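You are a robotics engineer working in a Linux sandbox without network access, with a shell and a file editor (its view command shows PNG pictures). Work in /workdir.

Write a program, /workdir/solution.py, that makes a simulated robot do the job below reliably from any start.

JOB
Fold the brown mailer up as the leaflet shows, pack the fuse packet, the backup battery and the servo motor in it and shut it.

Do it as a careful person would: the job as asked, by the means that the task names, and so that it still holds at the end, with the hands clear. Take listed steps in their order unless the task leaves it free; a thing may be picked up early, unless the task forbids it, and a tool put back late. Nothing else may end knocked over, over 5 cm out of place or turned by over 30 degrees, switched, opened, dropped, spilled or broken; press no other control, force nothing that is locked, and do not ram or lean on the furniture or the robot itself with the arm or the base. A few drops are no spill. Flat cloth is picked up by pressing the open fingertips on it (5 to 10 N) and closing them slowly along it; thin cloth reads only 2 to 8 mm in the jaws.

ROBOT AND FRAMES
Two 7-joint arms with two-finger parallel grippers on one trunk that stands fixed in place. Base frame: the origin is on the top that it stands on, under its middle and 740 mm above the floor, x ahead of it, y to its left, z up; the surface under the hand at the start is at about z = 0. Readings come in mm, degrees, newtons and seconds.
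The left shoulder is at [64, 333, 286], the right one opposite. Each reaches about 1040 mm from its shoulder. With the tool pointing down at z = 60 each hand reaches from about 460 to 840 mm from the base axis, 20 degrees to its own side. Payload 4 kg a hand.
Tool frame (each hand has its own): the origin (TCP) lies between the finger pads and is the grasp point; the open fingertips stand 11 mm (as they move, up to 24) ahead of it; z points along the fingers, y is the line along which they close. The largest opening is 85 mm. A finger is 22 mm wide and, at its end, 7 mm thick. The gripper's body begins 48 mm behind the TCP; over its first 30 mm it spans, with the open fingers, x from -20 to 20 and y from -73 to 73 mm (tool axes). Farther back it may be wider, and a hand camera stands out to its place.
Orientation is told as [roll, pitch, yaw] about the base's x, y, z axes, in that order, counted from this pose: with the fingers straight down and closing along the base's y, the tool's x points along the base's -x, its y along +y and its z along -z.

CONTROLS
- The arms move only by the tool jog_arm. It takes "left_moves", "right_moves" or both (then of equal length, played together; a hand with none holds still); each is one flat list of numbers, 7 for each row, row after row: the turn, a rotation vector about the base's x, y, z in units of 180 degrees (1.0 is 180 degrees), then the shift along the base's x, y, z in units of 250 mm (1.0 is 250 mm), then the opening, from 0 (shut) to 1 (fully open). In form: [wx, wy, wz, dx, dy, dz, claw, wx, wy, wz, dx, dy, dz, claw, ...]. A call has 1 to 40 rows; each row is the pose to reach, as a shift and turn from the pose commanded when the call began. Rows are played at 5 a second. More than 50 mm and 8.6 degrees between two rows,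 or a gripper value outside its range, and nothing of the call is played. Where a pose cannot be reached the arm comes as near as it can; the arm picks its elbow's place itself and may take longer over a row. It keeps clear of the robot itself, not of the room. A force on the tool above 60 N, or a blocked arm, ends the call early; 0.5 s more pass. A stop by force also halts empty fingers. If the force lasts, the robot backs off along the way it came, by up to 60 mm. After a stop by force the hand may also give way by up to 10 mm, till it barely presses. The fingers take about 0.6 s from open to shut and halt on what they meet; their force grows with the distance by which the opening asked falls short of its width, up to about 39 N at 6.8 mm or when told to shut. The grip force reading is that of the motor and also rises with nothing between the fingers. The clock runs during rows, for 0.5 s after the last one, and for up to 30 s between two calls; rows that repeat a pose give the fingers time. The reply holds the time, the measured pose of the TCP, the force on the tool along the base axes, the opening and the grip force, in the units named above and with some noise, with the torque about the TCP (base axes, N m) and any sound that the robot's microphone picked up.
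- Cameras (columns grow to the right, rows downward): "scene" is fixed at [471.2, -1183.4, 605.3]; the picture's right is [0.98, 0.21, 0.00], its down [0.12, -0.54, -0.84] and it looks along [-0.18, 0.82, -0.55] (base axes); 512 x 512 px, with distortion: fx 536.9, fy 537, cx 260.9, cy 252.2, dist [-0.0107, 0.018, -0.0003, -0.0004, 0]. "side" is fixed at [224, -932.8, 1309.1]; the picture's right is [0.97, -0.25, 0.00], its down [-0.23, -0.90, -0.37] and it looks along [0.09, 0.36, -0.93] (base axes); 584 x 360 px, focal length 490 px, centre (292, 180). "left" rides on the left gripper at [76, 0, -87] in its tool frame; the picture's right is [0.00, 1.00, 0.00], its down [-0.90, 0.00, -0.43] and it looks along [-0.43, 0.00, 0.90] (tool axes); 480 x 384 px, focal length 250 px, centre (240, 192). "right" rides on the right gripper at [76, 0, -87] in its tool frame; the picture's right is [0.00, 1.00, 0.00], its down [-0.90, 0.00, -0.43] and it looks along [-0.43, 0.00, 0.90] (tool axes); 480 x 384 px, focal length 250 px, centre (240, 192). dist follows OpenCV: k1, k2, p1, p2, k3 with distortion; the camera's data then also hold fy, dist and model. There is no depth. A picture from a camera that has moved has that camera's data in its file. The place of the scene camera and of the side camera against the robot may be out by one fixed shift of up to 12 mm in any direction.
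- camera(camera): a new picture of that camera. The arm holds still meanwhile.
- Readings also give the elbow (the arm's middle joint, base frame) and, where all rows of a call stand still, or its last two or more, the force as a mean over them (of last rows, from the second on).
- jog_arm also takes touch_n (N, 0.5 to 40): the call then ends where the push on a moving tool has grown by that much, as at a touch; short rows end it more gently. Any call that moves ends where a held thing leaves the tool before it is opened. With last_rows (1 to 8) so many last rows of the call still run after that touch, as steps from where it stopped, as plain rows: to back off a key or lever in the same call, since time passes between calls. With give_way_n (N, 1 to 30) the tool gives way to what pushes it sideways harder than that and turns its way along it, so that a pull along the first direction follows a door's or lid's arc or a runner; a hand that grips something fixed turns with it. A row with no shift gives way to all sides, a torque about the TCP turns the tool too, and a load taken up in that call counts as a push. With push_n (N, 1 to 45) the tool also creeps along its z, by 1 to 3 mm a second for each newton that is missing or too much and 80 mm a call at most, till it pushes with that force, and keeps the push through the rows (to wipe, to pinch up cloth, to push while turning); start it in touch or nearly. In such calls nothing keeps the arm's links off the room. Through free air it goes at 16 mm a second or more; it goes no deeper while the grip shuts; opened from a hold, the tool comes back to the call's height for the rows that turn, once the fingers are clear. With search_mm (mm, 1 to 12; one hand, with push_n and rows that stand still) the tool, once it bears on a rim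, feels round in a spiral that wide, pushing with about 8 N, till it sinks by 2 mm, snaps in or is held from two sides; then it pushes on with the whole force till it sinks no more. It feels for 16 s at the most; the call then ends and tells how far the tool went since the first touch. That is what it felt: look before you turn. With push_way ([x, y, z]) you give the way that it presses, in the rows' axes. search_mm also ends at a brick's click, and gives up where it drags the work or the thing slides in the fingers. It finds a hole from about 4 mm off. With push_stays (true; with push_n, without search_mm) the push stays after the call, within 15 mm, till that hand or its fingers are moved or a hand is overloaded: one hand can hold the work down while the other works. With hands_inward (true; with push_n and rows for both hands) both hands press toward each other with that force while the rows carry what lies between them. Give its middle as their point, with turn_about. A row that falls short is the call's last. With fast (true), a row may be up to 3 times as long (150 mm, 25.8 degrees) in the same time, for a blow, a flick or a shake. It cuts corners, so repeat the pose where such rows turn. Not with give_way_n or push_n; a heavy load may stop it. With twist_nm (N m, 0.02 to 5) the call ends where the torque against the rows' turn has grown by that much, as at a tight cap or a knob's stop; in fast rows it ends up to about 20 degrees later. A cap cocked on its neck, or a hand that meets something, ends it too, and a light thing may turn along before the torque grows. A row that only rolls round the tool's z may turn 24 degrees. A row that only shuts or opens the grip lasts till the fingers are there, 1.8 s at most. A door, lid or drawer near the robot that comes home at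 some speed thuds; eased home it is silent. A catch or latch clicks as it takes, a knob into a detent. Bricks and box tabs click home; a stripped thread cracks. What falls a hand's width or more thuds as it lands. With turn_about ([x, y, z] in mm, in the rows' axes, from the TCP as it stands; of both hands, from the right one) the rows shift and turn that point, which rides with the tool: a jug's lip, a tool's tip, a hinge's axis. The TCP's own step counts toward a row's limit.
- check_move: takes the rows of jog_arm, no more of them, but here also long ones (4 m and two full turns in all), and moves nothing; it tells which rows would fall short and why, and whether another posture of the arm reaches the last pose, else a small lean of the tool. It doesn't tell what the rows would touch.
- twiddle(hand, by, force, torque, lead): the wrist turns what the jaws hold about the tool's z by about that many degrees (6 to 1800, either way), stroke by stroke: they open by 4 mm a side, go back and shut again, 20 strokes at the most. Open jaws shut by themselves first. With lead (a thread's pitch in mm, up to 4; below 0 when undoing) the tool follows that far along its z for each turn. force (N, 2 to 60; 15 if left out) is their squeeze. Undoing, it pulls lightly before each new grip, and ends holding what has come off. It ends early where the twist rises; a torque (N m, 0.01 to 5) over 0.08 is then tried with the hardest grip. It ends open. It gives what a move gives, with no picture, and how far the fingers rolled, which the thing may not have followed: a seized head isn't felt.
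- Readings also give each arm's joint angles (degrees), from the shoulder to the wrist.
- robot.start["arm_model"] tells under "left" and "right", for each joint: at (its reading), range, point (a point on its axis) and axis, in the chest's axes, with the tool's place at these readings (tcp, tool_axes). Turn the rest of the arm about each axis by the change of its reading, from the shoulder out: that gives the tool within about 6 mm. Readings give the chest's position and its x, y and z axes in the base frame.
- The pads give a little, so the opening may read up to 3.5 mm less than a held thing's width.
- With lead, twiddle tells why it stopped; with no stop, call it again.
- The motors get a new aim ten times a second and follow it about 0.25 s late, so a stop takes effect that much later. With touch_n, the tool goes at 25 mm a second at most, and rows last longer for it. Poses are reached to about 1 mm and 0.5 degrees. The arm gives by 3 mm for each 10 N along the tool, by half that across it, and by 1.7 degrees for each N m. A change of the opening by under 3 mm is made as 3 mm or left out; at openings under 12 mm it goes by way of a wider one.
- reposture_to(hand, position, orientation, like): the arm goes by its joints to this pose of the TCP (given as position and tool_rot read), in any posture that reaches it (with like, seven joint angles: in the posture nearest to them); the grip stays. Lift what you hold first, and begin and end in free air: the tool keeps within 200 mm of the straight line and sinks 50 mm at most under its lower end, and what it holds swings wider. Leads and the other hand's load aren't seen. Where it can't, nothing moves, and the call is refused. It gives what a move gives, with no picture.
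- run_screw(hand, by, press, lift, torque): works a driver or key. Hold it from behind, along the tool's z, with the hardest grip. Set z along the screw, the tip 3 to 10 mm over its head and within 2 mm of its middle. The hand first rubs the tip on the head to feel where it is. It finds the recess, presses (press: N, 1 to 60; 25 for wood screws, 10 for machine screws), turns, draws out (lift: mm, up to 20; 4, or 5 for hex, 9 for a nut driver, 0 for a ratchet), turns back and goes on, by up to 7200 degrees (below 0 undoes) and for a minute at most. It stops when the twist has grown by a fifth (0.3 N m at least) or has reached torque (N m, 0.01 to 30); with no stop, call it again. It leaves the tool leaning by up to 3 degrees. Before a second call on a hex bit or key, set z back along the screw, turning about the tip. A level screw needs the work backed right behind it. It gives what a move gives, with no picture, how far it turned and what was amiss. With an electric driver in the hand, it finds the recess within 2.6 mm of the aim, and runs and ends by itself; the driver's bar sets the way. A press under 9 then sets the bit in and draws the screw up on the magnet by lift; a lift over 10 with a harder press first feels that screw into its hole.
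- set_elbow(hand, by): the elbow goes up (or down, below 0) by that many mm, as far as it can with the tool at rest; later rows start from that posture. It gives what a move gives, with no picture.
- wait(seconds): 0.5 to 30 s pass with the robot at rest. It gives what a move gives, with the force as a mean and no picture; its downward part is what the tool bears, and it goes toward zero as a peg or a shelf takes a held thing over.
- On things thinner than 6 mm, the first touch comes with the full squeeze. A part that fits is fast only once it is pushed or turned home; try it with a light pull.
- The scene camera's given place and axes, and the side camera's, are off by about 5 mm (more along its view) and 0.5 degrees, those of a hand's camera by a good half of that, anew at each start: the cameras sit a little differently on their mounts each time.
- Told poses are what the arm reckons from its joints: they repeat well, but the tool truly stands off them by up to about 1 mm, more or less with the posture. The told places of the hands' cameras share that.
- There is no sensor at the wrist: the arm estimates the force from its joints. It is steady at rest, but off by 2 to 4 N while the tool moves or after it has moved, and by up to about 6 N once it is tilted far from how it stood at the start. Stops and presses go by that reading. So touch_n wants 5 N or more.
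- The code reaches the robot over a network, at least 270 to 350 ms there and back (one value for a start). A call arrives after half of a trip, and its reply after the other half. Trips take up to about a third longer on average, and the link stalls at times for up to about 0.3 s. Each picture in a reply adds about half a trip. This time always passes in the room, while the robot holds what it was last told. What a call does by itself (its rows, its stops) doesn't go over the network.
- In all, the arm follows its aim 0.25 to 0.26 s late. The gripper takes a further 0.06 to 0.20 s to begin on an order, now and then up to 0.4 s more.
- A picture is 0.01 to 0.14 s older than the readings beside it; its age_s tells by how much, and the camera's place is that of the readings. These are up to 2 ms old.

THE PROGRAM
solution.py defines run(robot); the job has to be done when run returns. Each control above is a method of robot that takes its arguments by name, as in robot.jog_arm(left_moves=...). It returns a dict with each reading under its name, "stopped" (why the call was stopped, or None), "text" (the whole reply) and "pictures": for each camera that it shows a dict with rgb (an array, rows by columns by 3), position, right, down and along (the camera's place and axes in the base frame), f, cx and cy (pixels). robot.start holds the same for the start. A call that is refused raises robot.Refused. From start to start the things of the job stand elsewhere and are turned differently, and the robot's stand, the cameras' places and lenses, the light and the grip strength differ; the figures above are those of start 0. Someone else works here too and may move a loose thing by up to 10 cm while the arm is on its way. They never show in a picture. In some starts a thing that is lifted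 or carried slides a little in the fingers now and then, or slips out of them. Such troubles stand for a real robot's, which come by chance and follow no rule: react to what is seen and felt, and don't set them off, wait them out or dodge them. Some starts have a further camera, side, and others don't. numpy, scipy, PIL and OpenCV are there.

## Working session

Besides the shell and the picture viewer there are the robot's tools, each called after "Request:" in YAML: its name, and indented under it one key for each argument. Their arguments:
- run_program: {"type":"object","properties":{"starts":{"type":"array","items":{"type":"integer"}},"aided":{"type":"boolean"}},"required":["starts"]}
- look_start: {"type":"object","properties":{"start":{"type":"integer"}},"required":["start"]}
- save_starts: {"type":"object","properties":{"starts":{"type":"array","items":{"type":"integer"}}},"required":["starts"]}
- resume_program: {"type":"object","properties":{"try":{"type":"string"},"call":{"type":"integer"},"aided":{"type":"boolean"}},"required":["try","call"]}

Start 0 reads:
clock: 0.0
left_position: [368.7, -74.6, 326.0]
left_tool_rot: [0.0, 0.0, -0.1]
left_ft_force: [0.0, 0.0, 0.0]
left_wrist_torque: [0.0, 0.0, 0.0]
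left_finger_gap: 85.2
left_gripper_force: 0.0
left_joint angles: [54.2, 27.6, 3.0, 66.6, -1.4, 85.8, 128.6]
left_elbow: [179.0, 175.0, 659.0]
right_position: [403.7, -567.3, 342.5]
right_tool_rot: [0.0, 0.0, 0.0]
right_ft_force: [0.0, 0.0, 0.0]
right_wrist_torque: [0.0, 0.0, 0.0]
right_finger_gap: 85.2
right_gripper_force: 0.1
right_joint angles: [-14.5, 15.1, 27.3, 83.7, -6.9, 83.0, -138.1]
right_elbow: [166.9, -364.0, 691.1]
chest position: [-0.1, 0.1, 285.6]
chest axes: [[1.0, -0.0002, 0.0], [0.0002, 1.0, 0.0], [0.0, 0.0, 1.0]]
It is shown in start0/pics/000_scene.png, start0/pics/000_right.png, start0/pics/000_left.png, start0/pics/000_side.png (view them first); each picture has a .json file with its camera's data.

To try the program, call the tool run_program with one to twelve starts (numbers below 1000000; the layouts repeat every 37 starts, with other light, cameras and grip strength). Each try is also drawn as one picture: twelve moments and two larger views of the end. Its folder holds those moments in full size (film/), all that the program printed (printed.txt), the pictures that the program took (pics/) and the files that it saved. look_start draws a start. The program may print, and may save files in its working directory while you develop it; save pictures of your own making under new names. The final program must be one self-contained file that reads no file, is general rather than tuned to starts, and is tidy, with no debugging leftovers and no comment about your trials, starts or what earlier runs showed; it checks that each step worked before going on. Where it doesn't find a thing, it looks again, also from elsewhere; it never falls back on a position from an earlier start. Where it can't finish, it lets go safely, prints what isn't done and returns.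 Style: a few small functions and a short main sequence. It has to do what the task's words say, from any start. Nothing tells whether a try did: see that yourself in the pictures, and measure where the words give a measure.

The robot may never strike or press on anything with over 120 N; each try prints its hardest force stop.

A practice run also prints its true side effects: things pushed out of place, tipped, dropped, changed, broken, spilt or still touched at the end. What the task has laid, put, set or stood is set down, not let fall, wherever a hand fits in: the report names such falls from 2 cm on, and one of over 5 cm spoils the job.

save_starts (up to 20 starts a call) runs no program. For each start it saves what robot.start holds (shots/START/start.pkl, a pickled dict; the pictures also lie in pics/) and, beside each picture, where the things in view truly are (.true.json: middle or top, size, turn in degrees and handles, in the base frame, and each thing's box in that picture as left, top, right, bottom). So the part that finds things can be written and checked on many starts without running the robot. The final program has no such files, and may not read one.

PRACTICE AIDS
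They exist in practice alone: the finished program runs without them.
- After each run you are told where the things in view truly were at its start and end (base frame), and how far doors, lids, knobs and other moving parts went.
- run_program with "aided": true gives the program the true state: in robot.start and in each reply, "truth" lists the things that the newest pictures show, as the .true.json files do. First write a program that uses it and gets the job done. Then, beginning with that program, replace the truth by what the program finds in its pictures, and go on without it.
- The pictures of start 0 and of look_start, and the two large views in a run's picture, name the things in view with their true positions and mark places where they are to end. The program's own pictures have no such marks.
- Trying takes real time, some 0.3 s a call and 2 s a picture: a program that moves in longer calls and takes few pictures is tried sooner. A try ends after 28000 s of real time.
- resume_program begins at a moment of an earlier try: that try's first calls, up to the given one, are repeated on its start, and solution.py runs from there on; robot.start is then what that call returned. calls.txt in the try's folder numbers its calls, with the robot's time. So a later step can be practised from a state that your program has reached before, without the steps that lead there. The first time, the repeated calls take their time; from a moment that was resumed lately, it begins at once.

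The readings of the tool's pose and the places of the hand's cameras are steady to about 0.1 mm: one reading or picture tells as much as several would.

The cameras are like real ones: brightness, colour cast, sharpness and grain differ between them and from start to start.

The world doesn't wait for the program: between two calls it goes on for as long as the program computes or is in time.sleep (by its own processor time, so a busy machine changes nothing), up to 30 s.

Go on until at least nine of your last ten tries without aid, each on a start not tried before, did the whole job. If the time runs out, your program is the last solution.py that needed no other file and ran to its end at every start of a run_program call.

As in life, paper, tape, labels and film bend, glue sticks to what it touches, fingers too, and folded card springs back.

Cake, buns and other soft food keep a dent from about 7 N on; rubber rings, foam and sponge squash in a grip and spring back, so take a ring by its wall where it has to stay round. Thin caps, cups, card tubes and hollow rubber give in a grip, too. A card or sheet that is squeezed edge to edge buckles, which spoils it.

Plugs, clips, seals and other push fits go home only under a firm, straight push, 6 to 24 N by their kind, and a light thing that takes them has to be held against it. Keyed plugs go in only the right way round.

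```bash
cd /workdir; ls -laR . | head -50; cat start0/pics/*.json; nproc; free -g
```

```text
.:
total 16
drwxr-xr-x  4 agent agent 4096 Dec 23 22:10 .
drwxr-xr-x 22 root  root  4096 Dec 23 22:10 ..
drwxr-xr-x  2 agent agent 4096 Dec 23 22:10 pics
drwxr-xr-x  3 agent agent 4096 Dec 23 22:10 start0

./pics:
total 8
drwxr-xr-x 2 agent agent 4096 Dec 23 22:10 .
drwxr-xr-x 4 agent agent 4096 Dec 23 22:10 ..

./start0:
total 12
drwxr-xr-x 3 agent agent 4096 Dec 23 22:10 .
drwxr-xr-x 4 agent agent 4096 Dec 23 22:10 ..
drwxr-xr-x 2 agent agent 4096 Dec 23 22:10 pics

./start0/pics:
total 1272
drwxr-xr-x 2 agent agent   4096 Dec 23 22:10 .
drwxr-xr-x 3 agent agent   4096 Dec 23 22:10 ..
-rw-r--r-- 1 agent agent    194 Jan  1  1970 000_left.json
-rw-r--r-- 1 agent agent 266958 Jan  1  1970 000_left.png
-rw-r--r-- 1 agent agent    194 Jan  1  1970 000_right.json
-rw-r--r-- 1 agent agent 284040 Jan  1  1970 000_right.png
-rw-r--r-- 1 agent agent    273 Jan  1  1970 000_scene.json
-rw-r--r-- 1 agent agent 370016 Jan  1  1970 000_scene.png
-rw-r--r-- 1 agent agent    192 Jan  1  1970 000_side.json
-rw-r--r-- 1 agent agent 345267 Jan  1  1970 000_side.png
{"position": [292.6, -74.0, 413.3], "right": [0.0026, 1.0, -0.0006], "down": [0.9026, -0.0021, 0.4305], "along": [0.4305, -0.0017, -0.9026], "f": 250.5, "cx": 240.0, "cy": 192.0, "age_s": 0.094}{"position": [327.7, -568.4, 429.3], "right": [0.0019, 1.0, 0.0003], "down": [0.9025, -0.0018, 0.4307], "along": [0.4307, -0.0005, -0.9025], "f": 250.5, "cx": 240.0, "cy": 192.0, "age_s": 0.084}{"position": [471.2, -1183.4, 605.3], "right": [0.9777, 0.21, 0.0], "down": [0.1152, -0.5363, -0.8361], "along": [-0.1756, 0.8175, -0.5486], "f": 536.9, "cx": 260.9, "cy": 252.2, "fy": 537.0, "dist": [-0.0107, 0.018, -0.0003, -0.0004, 0], "model": "radial",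 "age_s": 0.093}{"position": [224.0, -932.8, 1309.1], "right": [0.9685, -0.2489, 0.0], "down": [-0.2312, -0.9, -0.3695], "along": [0.092, 0.3579, -0.9292], "f": 489.8, "cx": 292.0, "cy": 180.0, "age_s": 0.09}2
               total        used        free      shared  buff/cache   available
Mem:               3           0           3           0           0           3
Swap:              0           0           0
```

View /workdir/start0/pics/000_scene.png

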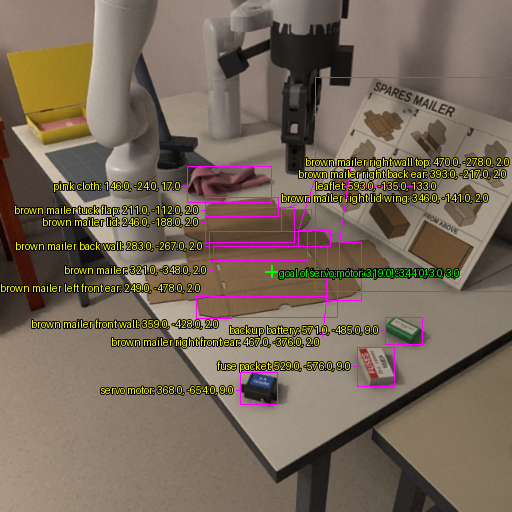

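View /workdir/start0/pics/000_right.png

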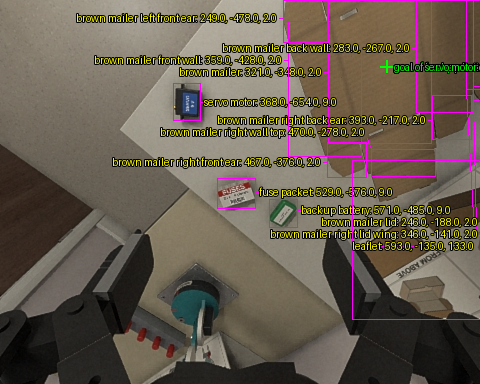

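View /workdir/start0/pics/000_left.png

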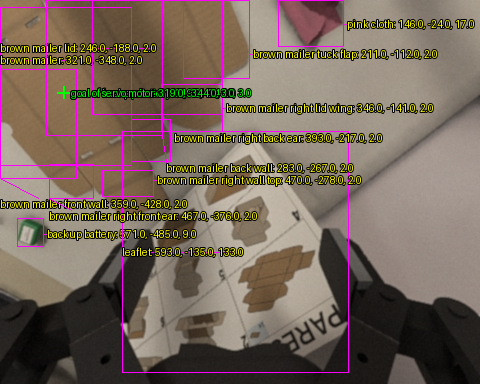

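View /workdir/start0/pics/000_side.png

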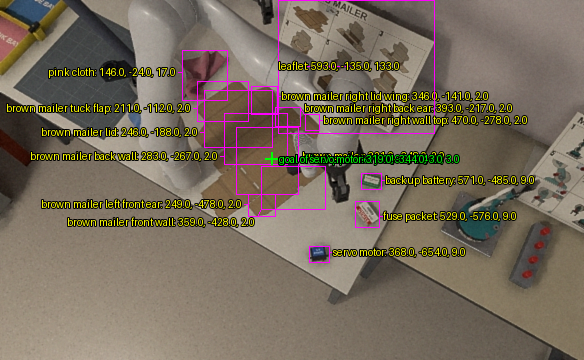

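Request:
save_starts:
  starts: [0,1,2,3,4,5,6,7,8,9,10,11,12,13,14,15,16,17,18,19]

```text
shots/0: start.pkl, pics/000_scene.true.json, pics/000_right.true.json, pics/000_left.true.json, pics/000_side.true.json
shots/1: start.pkl, pics/000_scene.true.json, pics/000_right.true.json, pics/000_left.true.json, pics/000_side.true.json
shots/2: start.pkl, pics/000_scene.true.json, pics/000_right.true.json, pics/000_left.true.json, pics/000_side.true.json
shots/3: start.pkl, pics/000_scene.true.json, pics/000_right.true.json, pics/000_left.true.json, pics/000_side.true.json
shots/4: start.pkl, pics/000_scene.true.json, pics/000_right.true.json, pics/000_left.true.json, pics/000_side.true.json
shots/5: start.pkl, pics/000_scene.true.json, pics/000_right.true.json, pics/000_left.true.json, pics/000_side.true.json
shots/6: start.pkl, pics/000_scene.true.json, pics/000_right.true.json, pics/000_left.true.json, pics/000_side.true.json
shots/7: start.pkl, pics/000_scene.true.json, pics/000_right.true.json, pics/000_left.true.json, pics/000_side.true.json
shots/8: start.pkl, pics/000_scene.true.json, pics/000_right.true.json, pics/000_left.true.json, pics/000_side.true.json
shots/9: start.pkl, pics/000_scene.true.json, pics/000_right.true.json, pics/000_left.true.json, pics/000_side.true.json
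shots/10: start.pkl, pics/000_scene.true.json, pics/000_right.true.json, pics/000_left.true.json, pics/000_side.true.json
shots/11: start.pkl, pics/000_scene.true.json, pics/000_right.true.json, pics/000_left.true.json, pics/000_side.true.json
shots/12: start.pkl, pics/000_scene.true.json, pics/000_right.true.json, pics/000_left.true.json, pics/000_side.true.json
shots/13: start.pkl, pics/000_scene.true.json, pics/000_right.true.json, pics/000_left.true.json, pics/000_side.true.json
shots/14: start.pkl, pics/000_scene.true.json, pics/000_right.true.json, pics/000_left.true.json, pics/000_side.true.json
shots/15: start.pkl, pics/000_scene.true.json, pics/000_right.true.json, pics/000_left.true.json, pics/000_side.true.json
shots/16: start.pkl, pics/000_scene.true.json, pics/000_right.true.json, pics/000_left.true.json, pics/000_side.true.json
shots/17: start.pkl, pics/000_scene.true.json, pics/000_right.true.json, pics/000_left.true.json, pics/000_side.true.json
shots/18: start.pkl, pics/000_scene.true.json, pics/000_right.true.json, pics/000_left.true.json, pics/000_side.true.json
shots/19: start.pkl, pics/000_scene.true.json, pics/000_right.true.json, pics/000_left.true.json, pics/000_side.true.json
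```

```bash
cd /workdir; ls -R shots/0; cat shots/0/pics/000_scene.true.json; echo; python3 -c "
import pickle
d=pickle.load(open('shots/0/start.pkl','rb'))
for k,v in d.items():
    if k=='pictures':
        for c,p in v.items(): print(c,{a:(b if a!='rgb' else b.shape) for a,b in p.items()})
    else: print(k,':',v)
"; python3 -V; pip list 2>/dev/null
```

```text
shots/0:
pics
start.pkl

shots/0/pics:
000_left.json
000_left.png
000_left.true.json
000_right.json
000_right.png
000_right.true.json
000_scene.json
000_scene.png
000_scene.true.json
000_side.json
000_side.png
000_side.true.json
{"time_s": 0.0, "things": [{"name": "brown mailer", "centre": [321.0, -348.0, 2.0], "size": [196.0, 115.0, 3.0], "yaw": 25.0, "tilt": 0, "foot_top_z": [0.0, 3.0], "box": [213, 246, 327, 296]}, {"name": "fuse packet", "centre": [529.0, -576.0, 9.0], "size": [62.0, 36.0, 17.0], "yaw": 109.0, "tilt": 0, "foot_top_z": [0.0, 17.0], "box": [357, 347, 394, 386]}, {"name": "brown mailer inside", "top": [319.0, -344.0, 3.0], "size": [152.0, 88.0], "yaw": 25.0}, {"name": "backup battery", "centre": [571.0, -485.0, 9.0], "size": [52.0, 33.0, 17.0], "yaw": -31.0, "tilt": 0, "foot_top_z": [0.0, 17.0], "box": [385, 317, 422, 344]}, {"name": "servo motor", "centre": [368.0, -654.0, 9.0], "size": [54.0, 41.0, 18.0], "yaw": 173.0, "tilt": 0, "foot_top_z": [0.0, 18.0], "box": [240, 372, 277, 404]}, {"name": "brown mailer right lid wing", "centre": [346.0, -141.0, 2.0], "handles": [[361.0, -121.0, 2.0]], "moves": "turns", "axis": [0.42, -0.91, 0.0], "pivot": [326.0, -153.0, 2.0], "now": 0.0, "shut_open": [90.0, 0.0], "box": [281, 209, 311, 231]}, {"name": "leaflet", "centre": [593.0, -135.0, 133.0], "size": [420.0, 193.0, 265.0], "yaw": -45.0, "tilt": 0, "foot_top_z": [0.0, 265.0], "box": [315, 77, 522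, 291]}, {"name": "brown mailer right back ear", "centre": [393.0, -217.0, 2.0], "handles": [[413.0, -213.0, 2.0]], "moves": "turns", "axis": [0.42, -0.91, 0.0], "pivot": [369.0, -226.0, 2.0], "now": 0.0, "shut_open": [90.0, 0.0], "box": [298, 230, 330, 246]}, {"name": "brown mailer tuck flap", "centre": [211.0, -112.0, 2.0], "handles": [[202.0, -94.0, 2.0]], "moves": "turns", "axis": [0.91, 0.42, 0.0], "pivot": [223.0, -138.0, 2.0], "now": -0.0, "shut_open": [90.0, 0.0], "box": [205, 197, 278, 216]}, {"name": "brown mailer lid", "centre": [246.0, -188.0, 2.0], "moves": "turns", "axis": [0.91, 0.42, 0.0], "pivot": [270.0, -239.0, 2.0], "now": -0.0, "shut_open": [90.0, 0.0], "box": [205, 207, 294, 242]}, {"name": "brown mailer front wall", "centre": [359.0, -428.0, 2.0], "moves": "turns", "axis": [-0.91, -0.42, 0.0], "pivot": [345.0, -400.0, 2.0], "now": 0.0, "shut_open": [90.0, 0.0], "box": [225, 279, 337, 317]}, {"name": "brown mailer left front ear", "centre": [249.0, -478.0, 2.0], "handles": [[229.0, -483.0, 2.0]], "moves": "turns", "axis": [-0.42, 0.91, 0.0], "pivot": [273.0, -469.0, 2.0], "now": -0.0, "shut_open": [90.0, 0.0], "box": [196, 296, 231, 318]}, {"name": "pink cloth", "centre": [146.0, -24.0, 17.0], "corners": [[116.0, 59.0, 6.0], [69.0, -75.0, 10.0], [165.0, -98.0, 1.0], [256.0, 24.0, 9.0]], "top_z": 61.0, "own_corners": [[87.0, -79.0, 1.0], [165.0, -61.0, 1.0], [229.0, 74.0, 1.0], [116.0, 59.0, 6.0]], "lies_open": 0.26, "box": [187, 166, 271, 202]}, {"name": "brown mailer back wall", "centre": [283.0, -267.0, 2.0], "moves": "turns", "axis": [0.91, 0.42, 0.0], "pivot": [297.0, -296.0, 2.0], "now": -0.0, "shut_open": [90.0, 0.0], "box": [209, 231, 307, 260]}, {"name": "brown mailer right front ear", "centre": [467.0, -376.0, 2.0], "handles": [[484.0, -364.0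, 2.0]], "moves": "turns", "axis": [0.42, -0.91, 0.0], "pivot": [445.0, -389.0, 2.0], "now": -0.0, "shut_open": [90.0, 0.0], "box": [326, 276, 361, 300]}, {"name": "brown mailer right wall top", "centre": [470.0, -278.0, 2.0], "moves": "turns", "axis": [0.42, -0.91, 0.0], "pivot": [467.0, -280.0, 2.0], "now": 0.0, "shut_open": [90.0, 0.0], "box": [339, 242, 361, 273]}]}
stopped : None
text : clock: 0.0
left_position: [368.7, -74.6, 326.0]
left_tool_rot: [0.0, 0.0, -0.1]
left_ft_force: [0.0, 0.0, 0.0]
left_wrist_torque: [0.0, 0.0, 0.0]
left_finger_gap: 85.2
left_gripper_force: 0.0
left_joint angles: [54.2, 27.6, 3.0, 66.6, -1.4, 85.8, 128.6]
left_elbow: [179.0, 175.0, 659.0]
right_position: [403.7, -567.3, 342.5]
right_tool_rot: [0.0, 0.0, 0.0]
right_ft_force: [0.0, 0.0, 0.0]
right_wrist_torque: [0.0, 0.0, 0.0]
right_finger_gap: 85.2
right_gripper_force: 0.1
right_joint angles: [-14.5, 15.1, 27.3, 83.7, -6.9, 83.0, -138.1]
right_elbow: [166.9, -364.0, 691.1]
chest position: [-0.1, 0.1, 285.6]
chest axes: [[1.0, -0.0002, 0.0], [0.0002, 1.0, 0.0], [0.0, 0.0, 1.0]]
clock : 0.0
left_position : [368.7, -74.6, 326.0]
left_tool_rot : [0.0, 0.0, -0.1]
left_ft_force : [0.0, 0.0, 0.0]
left_wrist_torque : [0.0, 0.0, 0.0]
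left_finger_gap : 85.2
left_gripper_force : 0.0
left_joint angles : [54.2, 27.6, 3.0, 66.6, -1.4, 85.8, 128.6]
left_elbow : [179.0, 175.0, 659.0]
right_position : [403.7, -567.3, 342.5]
right_tool_rot : [0.0, 0.0, 0.0]
right_ft_force : [0.0, 0.0, 0.0]
right_wrist_torque : [0.0, 0.0, 0.0]
right_finger_gap : 85.2
right_gripper_force : 0.1
right_joint angles : [-14.5, 15.1, 27.3, 83.7, -6.9, 83.0, -138.1]
right_elbow : [166.9, -364.0, 691.1]
chest position : [-0.1, 0.1, 285.6]
chest axes : [[1.0, -0.0002, 0.0], [0.0002, 1.0, 0.0], [0.0, 0.0, 1.0]]
scene {'position': array([  471.2, -1183.4,   605.3]), 'right': array([0.9777, 0.21  , 0.    ]), 'down': array([ 0.1152, -0.5363, -0.8361]), 'along': array([-0.1756,  0.8175, -0.5486]), 'f': 536.9, 'cx': 260.9, 'cy': 252.2, 'fy': 537.0, 'dist': array([-0.0107,  0.018 , -0.0003, -0.0004,  0.    ]), 'model': 'radial', 'age_s': 0.093, 'rgb': (512, 512, 3)}
right {'position': array([ 327.7, -568.4,  429.3]), 'right': array([1.9e-03, 1.0e+00, 3.0e-04]), 'down': array([ 0.9025, -0.0018,  0.4307]), 'along': array([ 4.307e-01, -5.000e-04, -9.025e-01]), 'f': 250.5, 'cx': 240.0, 'cy': 192.0, 'age_s': 0.084, 'rgb': (384, 480, 3)}
left {'position': array([292.6, -74. , 413.3]), 'right': array([ 2.6e-03,  1.0e+00, -6.0e-04]), 'down': array([ 0.9026, -0.0021,  0.4305]), 'along': array([ 0.4305, -0.0017, -0.9026]), 'f': 250.5, 'cx': 240.0, 'cy': 192.0, 'age_s': 0.094, 'rgb': (384, 480, 3)}
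side {'position': array([ 224. , -932.8, 1309.1]), 'right': array([ 0.9685, -0.2489,  0.    ]), 'down': array([-0.2312, -0.9   , -0.3695]), 'along': array([ 0.092 ,  0.3579, -0.9292]), 'f': 489.8, 'cx': 292.0, 'cy': 180.0, 'age_s': 0.09, 'rgb': (360, 584, 3)}
arm_model : {'left': {'at': [54.19, 27.57, 2.99, 66.64, -1.39, 85.8, 128.61], 'range': [[-175.0, 175.0], [-126.0, 126.0], [-175.0, 175.0], [2.0, 145.0], [-175.0, 175.0], [-117.0, 117.0], [-175.0, 175.0]], 'point': [[60.0, 330.0, -128.3], [64.4, 333.1, 0.0], [126.5, 257.9, 186.5], [178.5, 175.0, 372.9], [303.1, 8.5, 357.5], [368.8, -74.2, 349.8], [368.7, -74.4, 182.4]], 'axis': [[0.0, 0.0, -1.0], [0.8109, 0.5852, 0.0], [0.2708, -0.3753, 0.8865], [0.7828, 0.6219, 0.0241], [0.6218, -0.7798, -0.0727], [0.7819, 0.6234, -0.0001], [0.0003, -0.0005, -1.0]], 'slides': [False, False, False, False, False, False, False], 'tcp': [368.8, -74.5, 40.3], 'tool_axes': [[-1.0, 0.0007, -0.0003], [0.0007, 1.0, -0.0005], [0.0003, -0.0005, -1.0]]}, 'right': {'at': [-14.52, 15.06, 27.31, 83.66, -6.95, 82.95, -138.11], 'range': [[-175.0, 175.0], [-126.0, 126.0], [-175.0, 175.0], [2.0, 145.0], [-175.0, 175.0], [-117.0, 117.0], [-175.0, 175.0]], 'point': [[60.0, -330.0, -128.3], [58.7, -335.2, 0.0], [110.0, -355.1, 203.2], [167.0, -364.0, 405.6], [325.2, -497.3, 379.2], [403.6, -567.3, 366.2], [403.8, -567.1, 198.8]], 'axis': [[0.0, 0.0, 1.0], [0.2507, 0.9681, 0.0], [-0.2515, 0.0651, -0.9657], [0.6516, 0.7491, -0.1192], [-0.739, 0.6624, 0.1228], [0.6675, 0.7446, 0.0009], [-0.0006, -0.0007, 1.0]], 'slides': [False, False, False, False, False, False, False], 'tcp': [403.9, -567.0, 56.7], 'tool_axes': [[-1.0, -0.0002, -0.0006], [-0.0002, 1.0, 0.0007], [0.0006, 0.0007, -1.0]]}}
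Python 3.13.15
```

```bash
cd /workdir; mkdir -p v; cat > mont.py <<'EOF'
import sys, numpy as np
from PIL import Image, ImageDraw
def montage(files, out, cols=3, scale=1.0, crop=None, labels=None):
    ims=[]
    for i,f in enumerate(files):
        im=Image.open(f).convert('RGB') if isinstance(f,str) else Image.fromarray(f)
        if crop: im=im.crop(crop)
        im=im.resize((int(im.width*scale),int(im.height*scale)),Image.LANCZOS)
        d=ImageDraw.Draw(im); d.text((3,3),labels[i] if labels else (f[-32:] if isinstance(f,str) else str(i)),fill=(255,255,0))
        ims.append(im)
    w=max(i.width for i in ims);h=max(i.height for i in ims)
    rows=(len(ims)+cols-1)//cols
    M=Image.new('RGB',(w*cols,h*rows))
    for k,im in enumerate(ims): M.paste(im,((k%cols)*w,(k//cols)*h))
    M.save(out)
if __name__=='__main__':
    out=sys.argv[1]; cols=int(sys.argv[2]); scale=float(sys.argv[3])
    montage(sys.argv[4:],out,cols,scale)
EOF
python3 mont.py v/a.png 2 1.6 shots/0/pics/000_scene.png shots/0/pics/000_side.png shots/0/pics/000_left.png shots/0/pics/000_right.png
python3 mont.py v/b.png 4 0.9 shots/{1..12}/pics/000_scene.png
```

```text
(no output)
```

View /workdir/v/a.png

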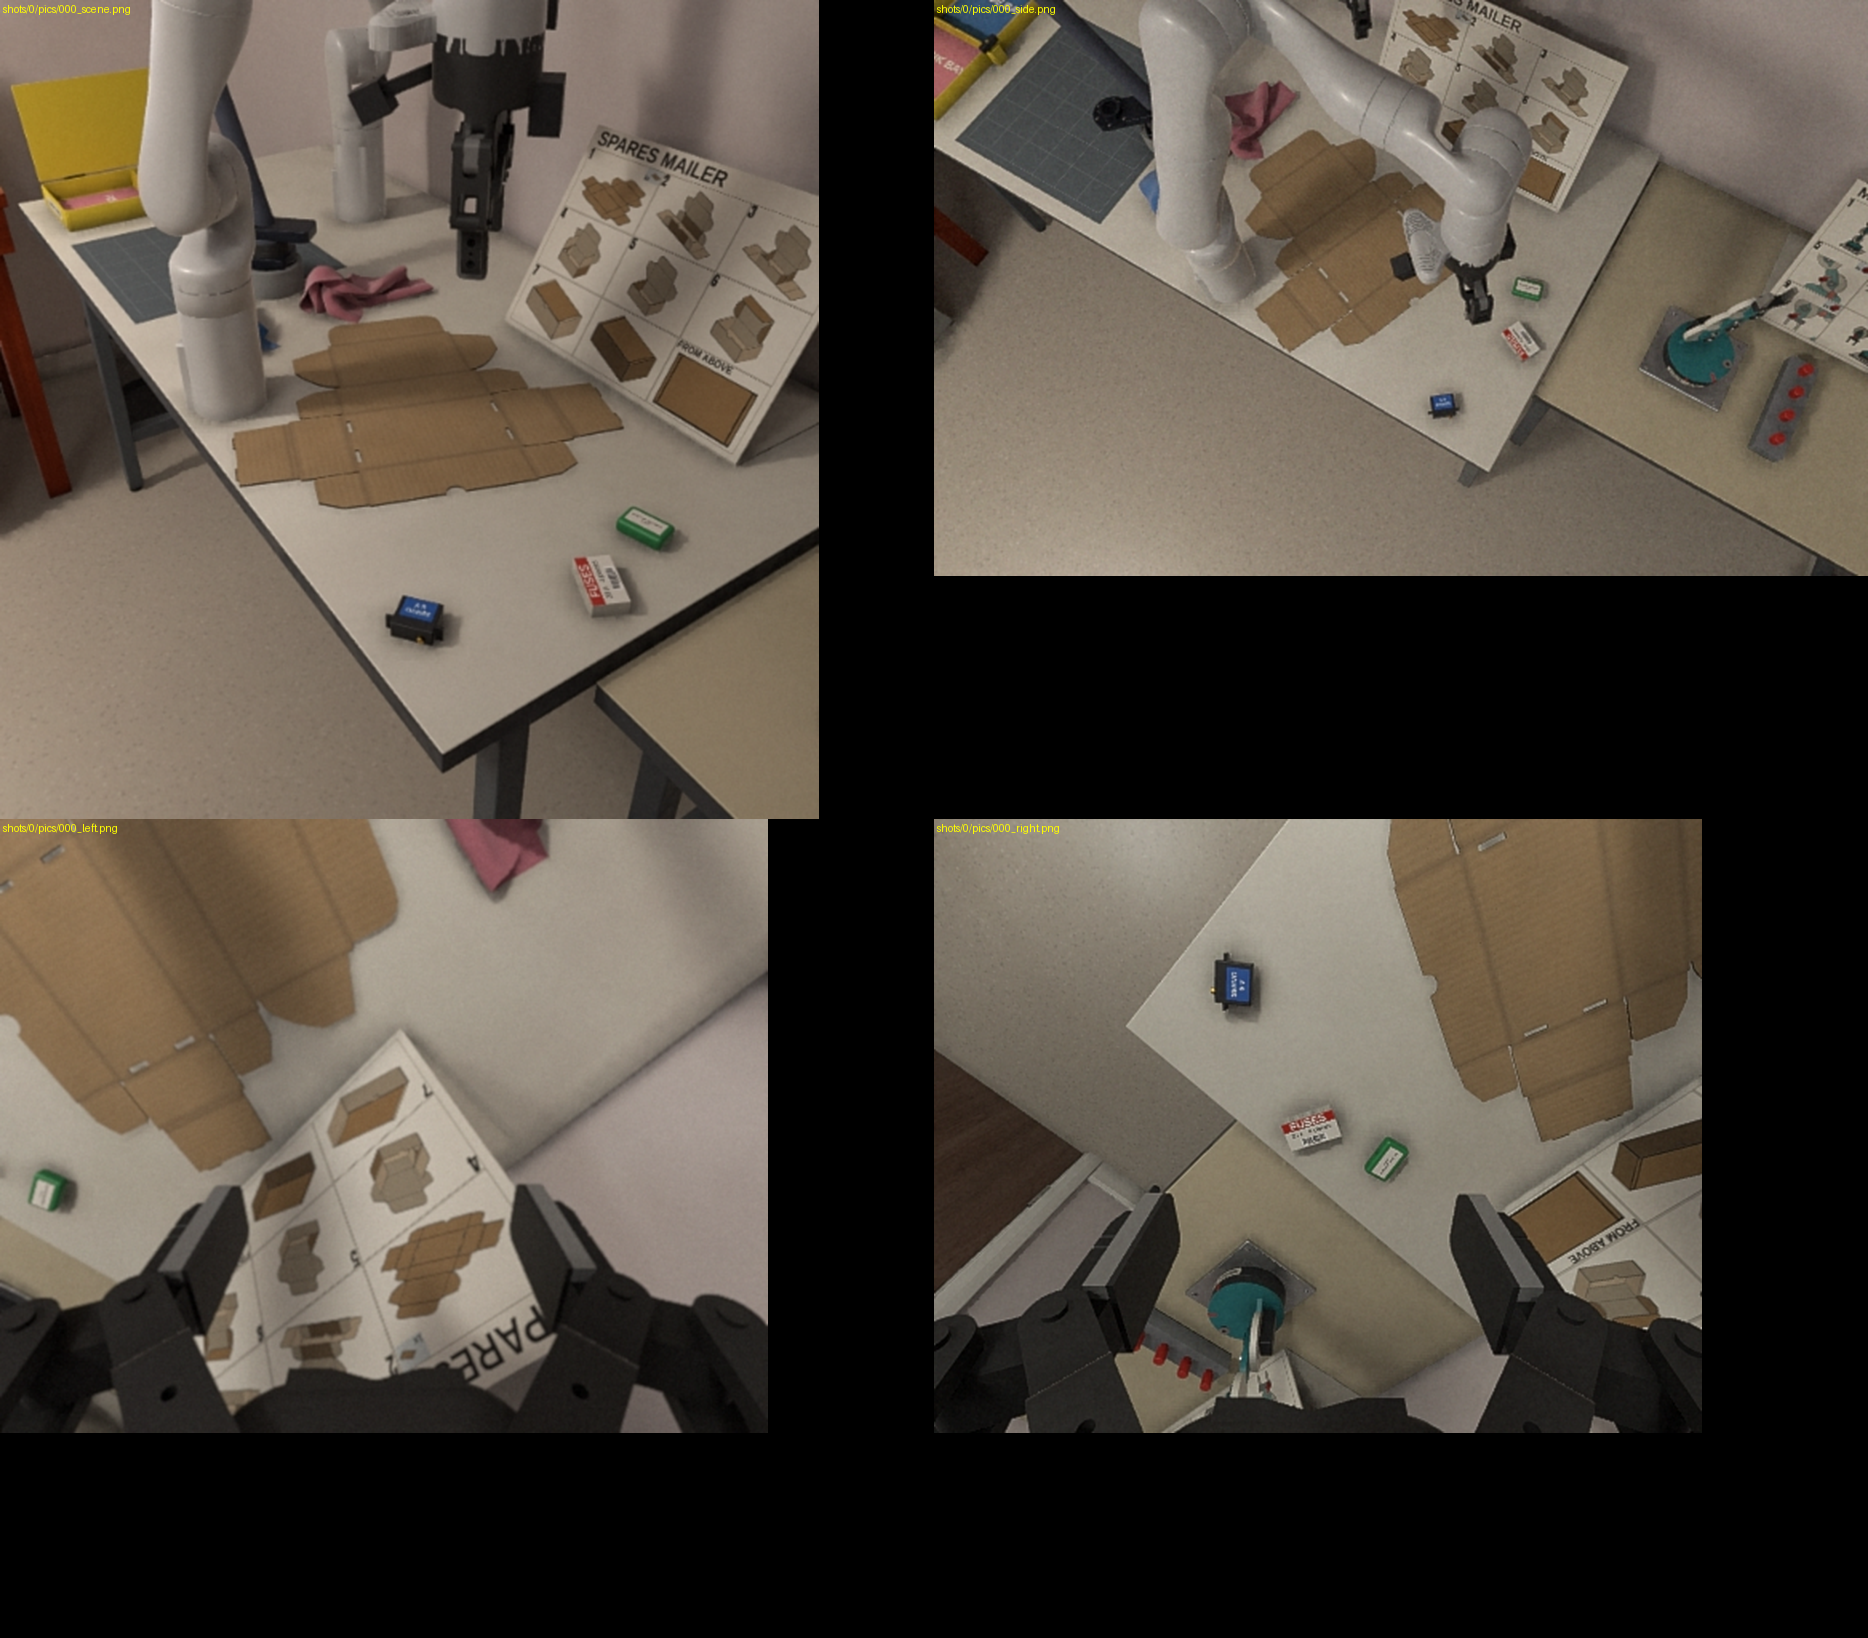

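View /workdir/v/b.png

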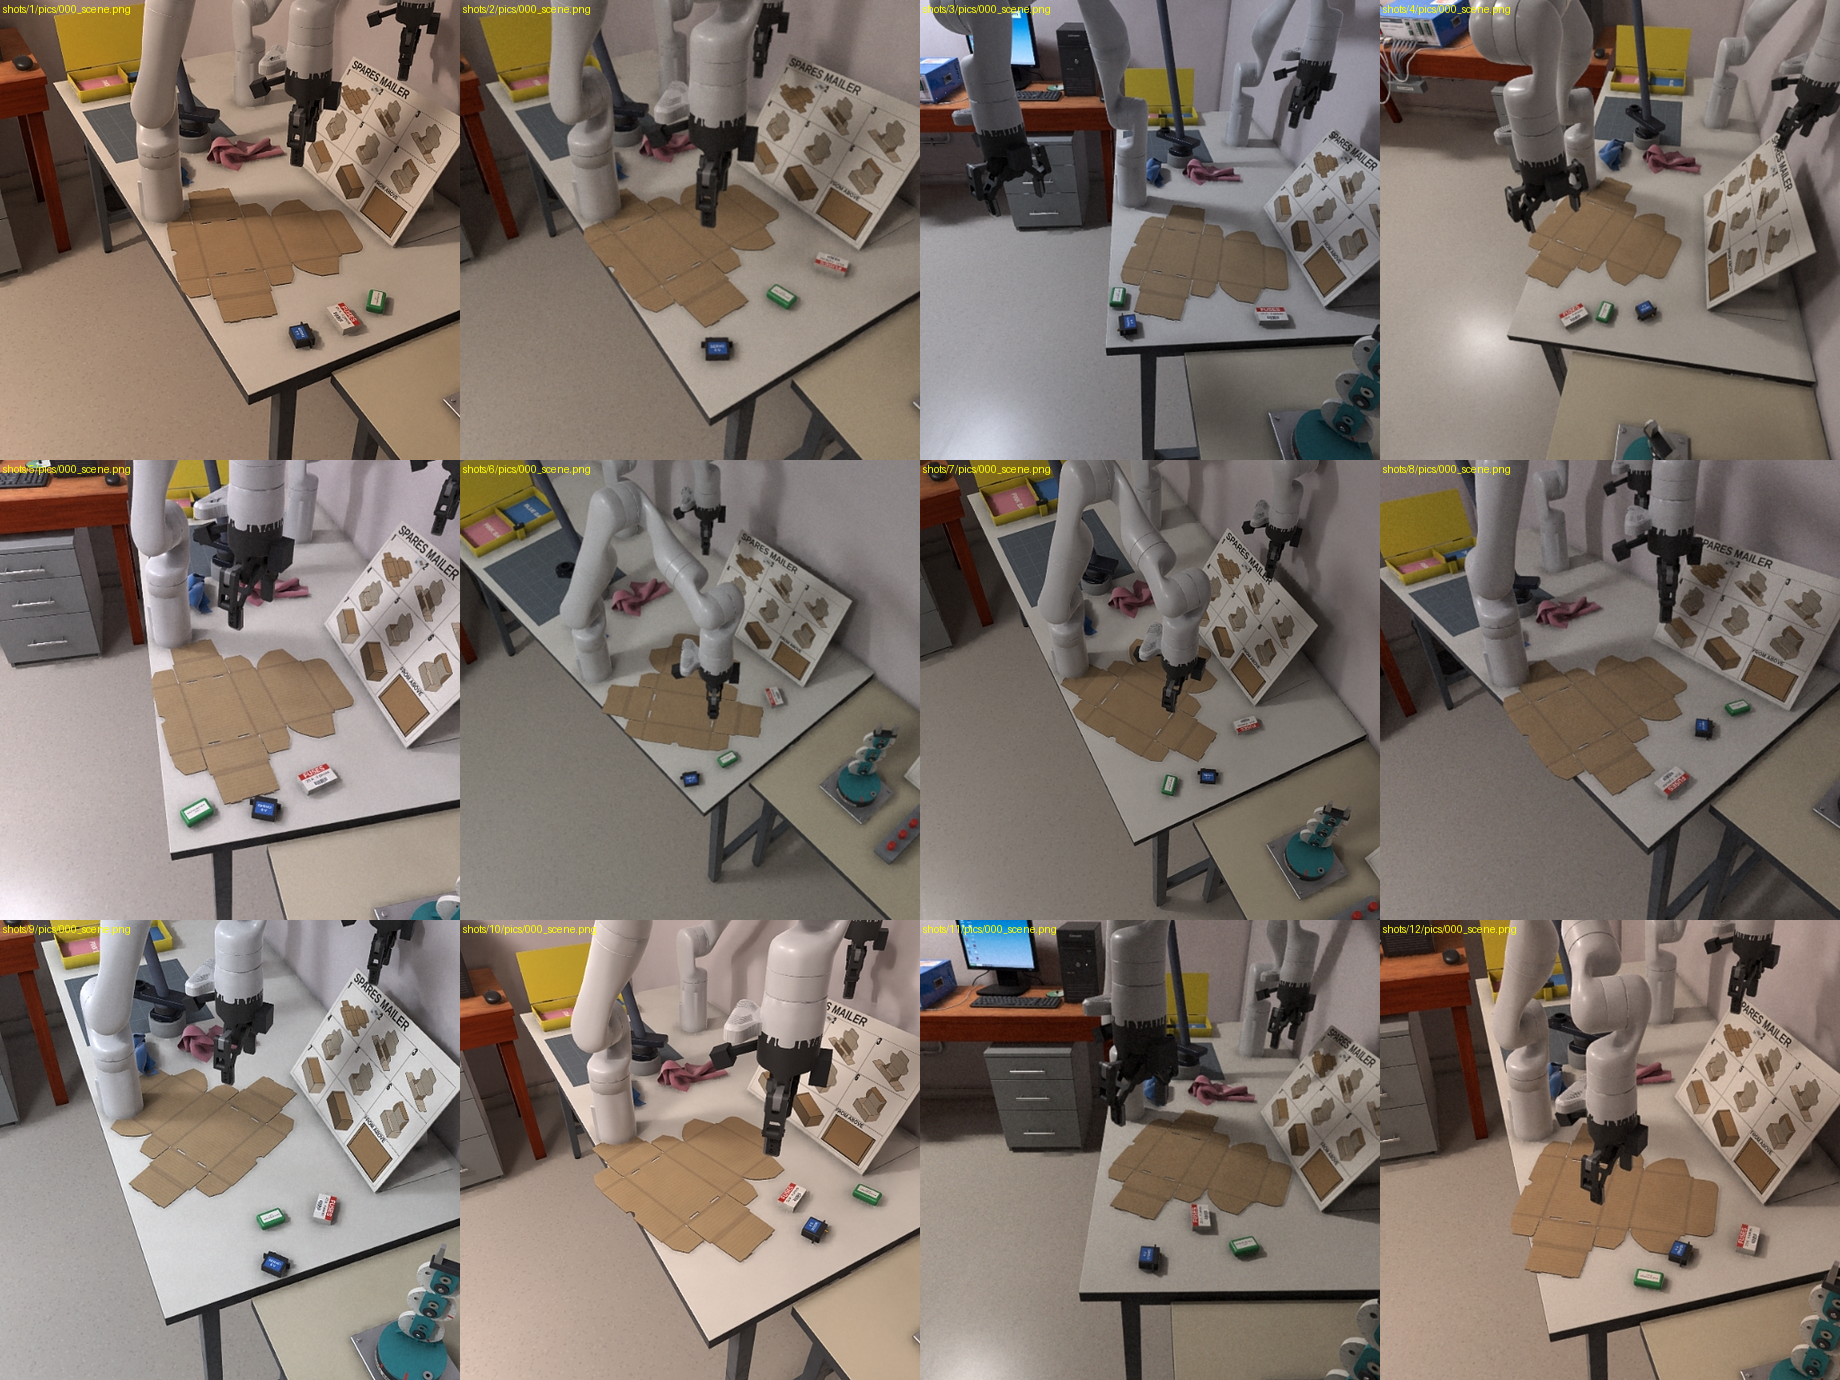

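Request:
save_starts:
  starts: [20,21,22,23,24,25,26,27,28,29,30,31,32,33,34,35,36]

```text
shots/20: start.pkl, pics/000_scene.true.json, pics/000_right.true.json, pics/000_left.true.json, pics/000_side.true.json
shots/21: start.pkl, pics/000_scene.true.json, pics/000_right.true.json, pics/000_left.true.json, pics/000_side.true.json
shots/22: start.pkl, pics/000_scene.true.json, pics/000_right.true.json, pics/000_left.true.json, pics/000_side.true.json
shots/23: start.pkl, pics/000_scene.true.json, pics/000_right.true.json, pics/000_left.true.json, pics/000_side.true.json
shots/24: start.pkl, pics/000_scene.true.json, pics/000_right.true.json, pics/000_left.true.json, pics/000_side.true.json
shots/25: start.pkl, pics/000_scene.true.json, pics/000_right.true.json, pics/000_left.true.json, pics/000_side.true.json
shots/26: start.pkl, pics/000_scene.true.json, pics/000_right.true.json, pics/000_left.true.json, pics/000_side.true.json
shots/27: start.pkl, pics/000_scene.true.json, pics/000_right.true.json, pics/000_left.true.json, pics/000_side.true.json
shots/28: start.pkl, pics/000_scene.true.json, pics/000_right.true.json, pics/000_left.true.json, pics/000_side.true.json
shots/29: start.pkl, pics/000_scene.true.json, pics/000_right.true.json, pics/000_left.true.json, pics/000_side.true.json
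shots/30: start.pkl, pics/000_scene.true.json, pics/000_right.true.json, pics/000_left.true.json, pics/000_side.true.json
shots/31: start.pkl, pics/000_scene.true.json, pics/000_right.true.json, pics/000_left.true.json, pics/000_side.true.json
shots/32: start.pkl, pics/000_scene.true.json, pics/000_right.true.json, pics/000_left.true.json, pics/000_side.true.json
shots/33: start.pkl, pics/000_scene.true.json, pics/000_right.true.json, pics/000_left.true.json, pics/000_side.true.json
shots/34: start.pkl, pics/000_scene.true.json, pics/000_right.true.json, pics/000_left.true.json, pics/000_side.true.json
shots/35: start.pkl, pics/000_scene.true.json, pics/000_right.true.json, pics/000_left.true.json, pics/000_side.true.json
shots/36: start.pkl, pics/000_scene.true.json, pics/000_right.true.json, pics/000_left.true.json, pics/000_side.true.json
```

```bash
cd /workdir; cat > tab.py <<'EOF'
import json,glob,pickle,numpy as np
def truth(s):
    T={}
    for f in glob.glob(f'shots/{s}/pics/*.true.json'):
        for t in json.load(open(f))['things']: T[t['name']]=t
    return T
if __name__=='__main__':
  names=set()
  for s in range(37):
    T=truth(s); names|=set(T)
    d=pickle.load(open(f'shots/{s}/start.pkl','rb'))
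    m=T['brown mailer']; i=T.get('brown mailer inside',{})
    l=T.get('leaflet',{})
    print(s,m['centre'][:2],m['size'],m['yaw'],i.get('size'),'| leaf',l.get('centre'),l.get('yaw'),'|',*[ (T[n]['centre'][:2],T[n]['yaw']) if n in T else None for n in('fuse packet','backup battery','servo motor')], list(d['pictures'])[3:])
  print(names)
EOF
python3 tab.py | sed 's/\.0//g'
```

```text
0 [321, -348] [196, 115, 3] 25 [152, 88] | leaf [593, -135, 133] -45 | ([529, -576], 109) ([571, -485], -31) ([368, -654], 173) ['side']
1 [245, -408] [196, 115, 3] -59 [152, 88] | leaf [511, -84, 133] -46 | ([528, -557], -49) ([580, -491], -89) ([468, -623], -56) ['side']
2 [230, -425] [196, 115, 3] -40 [152, 88] | leaf [557, -131, 133] -43 | ([588, -406], 167) ([497, -514], 150) ([400, -654], 14) ['side']
3 [330, -442] [196, 115, 3] -62 [152, 88] | leaf [621, -161, 133] -44 | ([628, -485], 43) ([339, -667], -51) ([410, -711], 141) ['side']
4 [225, -430] [196, 115, 3] -64 [152, 88] | leaf [569, -128, 133] -45 | ([470, -621], 86) ([507, -554], 124) ([565, -471], -99) ['side']
5 [290, -469] [196, 115, 3] -39 [152, 88] | leaf [569, -144, 133] -42 | ([549, -520], 60) ([409, -695], 66) ([500, -623], 22) ['side']
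6 [333, -456] [196, 115, 3] -7 [152, 88] | leaf [596, -141, 133] -43 | ([598, -399], 108) ([468, -615], 35) ([371, -680], 15) ['side']
7 [287, -407] [196, 115, 3] -14 [152, 88] | leaf [505, -83, 133] -42 | ([589, -367], -142) ([448, -605], -85) ([533, -546], 15) ['side']
8 [239, -465] [196, 115, 3] -50 [152, 88] | leaf [640, -208, 133] -42 | ([456, -642], -134) ([614, -422], 25) ([533, -494], -96) ['side']
9 [307, -325] [196, 115, 3] 74 [152, 88] | leaf [593, -135, 133] -45 | ([594, -437], -83) ([504, -503], -132) ([550, -596], -3) ['side']
10 [251, -466] [196, 115, 3] -28 [152, 88] | leaf [546, -113, 133] -42 | ([499, -439], 71) ([648, -387], 158) ([553, -514], -109) ['side']
11 [296, -397] [196, 115, 3] -71 [152, 88] | leaf [564, -120, 133] -41 | ([491, -528], 133) ([599, -529], 61) ([491, -674], -51) ['side']
12 [271, -450] [196, 115, 3] -71 [152, 88] | leaf [519, -95, 133] -38 | ([633, -412], 100) ([510, -593], -163) ([536, -507], -83) ['side']
13 [239, -376] [196, 115, 3] -50 [152, 88] | leaf [580, -153, 133] -45 | ([545, -521], 40) ([431, -678], -41) ([476, -577], -93) ['side']
14 [242, -384] [196, 115, 3] -37 [152, 88] | leaf [585, -159, 133] -47 | ([429, -658], 7) ([511, -369], -111) ([329, -632], -10) ['side']
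15 [276, -401] [196, 115, 3] -35 [152, 88] | leaf [630, -192, 133] -47 | ([561, -392], 49) ([567, -521], -160) ([456, -636], 7) ['side']
16 [234, -447] [196, 115, 3] -56 [152, 88] | leaf [563, -122, 133] -41 | ([592, -478], 146) ([493, -497], -173) ([479, -639], 164) ['side']
17 [399, -441] [196, 115, 3] 44 [152, 88] | leaf [547, -81, 133] -44 | ([547, -599], -3) ([648, -528], 83) ([577, -487], 109) ['side']
18 [350, -473] [196, 115, 3] -28 [152, 88] | leaf [527, -87, 133] -40 | ([452, -663], 93) ([557, -424], -27) ([611, -486], -3) ['side']
19 [269, -439] [196, 115, 3] -44 [152, 88] | leaf [586, -120, 133] -45 | ([596, -482], 109) ([511, -543], 35) ([331, -639], 78) ['side']
20 [237, -415] [196, 115, 3] -39 [152, 88] | leaf [564, -127, 133] -44 | ([497, -568], 4) ([539, -402], 174) ([603, -542], -77) ['side']
21 [245, -422] [196, 115, 3] -63 [152, 88] | leaf [580, -128, 133] -47 | ([485, -511], 42) ([632, -410], -3) ([544, -560], -145) ['side']
22 [256, -378] [196, 115, 3] -34 [152, 88] | leaf [578, -112, 133] -45 | ([453, -586], 127) ([520, -461], -109) ([411, -689], 132) ['side']
23 [223, -398] [196, 115, 3] -44 [152, 88] | leaf [597, -165, 133] -52 | ([377, -708], 135) ([550, -539], 103) ([444, -617], 150) ['side']
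24 [335, -355] [196, 115, 3] 25 [152, 88] | leaf [623, -156, 133] -44 | ([433, -535], -170) ([580, -426], 51) ([335, -578], 94) ['side']
25 [328, -403] [196, 115, 3] 15 [152, 88] | leaf [604, -170, 133] -50 | ([600, -482], 75) ([395, -634], -154) ([509, -589], 8) ['side']
26 [321, -451] [196, 115, 3] -46 [152, 88] | leaf None None | ([606, -467], 72) ([405, -712], 104) ([560, -530], 127) ['side']
27 [250, -416] [196, 115, 3] -73 [152, 88] | leaf [625, -197, 133] -47 | ([515, -578], -169) ([602, -464], 107) ([431, -663], -110) ['side']
28 [250, -396] [196, 115, 3] -22 [152, 88] | leaf [576, -124, 133] -45 | ([383, -596], 89) ([551, -402], -124) ([451, -666], 132) ['side']
29 [288, -367] [196, 115, 3] -17 [152, 88] | leaf [604, -162, 133] -49 | ([462, -622], -38) ([574, -440], -62) ([382, -696], -124) ['side']
30 [275, -420] [196, 115, 3] -44 [152, 88] | leaf [573, -132, 133] -49 | ([561, -420], -88) ([469, -638], 5) ([595, -505], 75) ['side']
31 [228, -396] [196, 115, 3] -50 [152, 88] | leaf [587, -135, 133] -47 | ([515, -485], 38) ([493, -602], 4) ([406, -673], -52) ['side']
32 [275, -456] [196, 115, 3] -42 [152, 88] | leaf [569, -142, 133] -52 | ([554, -586], 154) ([574, -482], 74) ([393, -705], 34) ['side']
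33 [318, -444] [196, 115, 3] -69 [152, 88] | leaf [607, -165, 133] -42 | ([503, -657], -113) ([641, -555], -105) ([449, -722], 118) ['side']
34 [260, -393] [196, 115, 3] -45 [152, 88] | leaf [558, -112, 133] -48 | ([322, -621], -34) ([526, -481], 154) ([428, -667], -36) ['side']
35 [311, -368] [196, 115, 3] 79 [152, 88] | leaf [618, -188, 133] -49 | ([536, -481], -110) ([640, -520], 40) ([411, -607], -174) ['side']
36 [311, -337] [196, 115, 3] 26 [152, 88] | leaf [593, -135, 133] -45 | ([531, -622], 84) ([638, -518], 108) ([343, -548], 61) ['side']
{'brown mailer left wall top', 'brown mailer right wall top', 'brown mailer left lid wing', 'brown mailer tuck flap', 'brown mailer', 'model arm upper link', 'pink cloth', 'leaflet', 'brown mailer left front ear', 'brown mailer inside', 'brown mailer left back ear', 'brown mailer front wall', 'model arm forearm', 'brown mailer left outer wall', 'brown mailer right front ear', 'fuse packet', 'brown mailer right inner wall', 'brown mailer left inner wall', 'brown mailer right back ear', 'brown mailer back wall', 'brown mailer right outer wall', 'model arm hand', 'brown mailer right lid wing', 'backup battery', 'servo motor', 'brown mailer lid'}
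```

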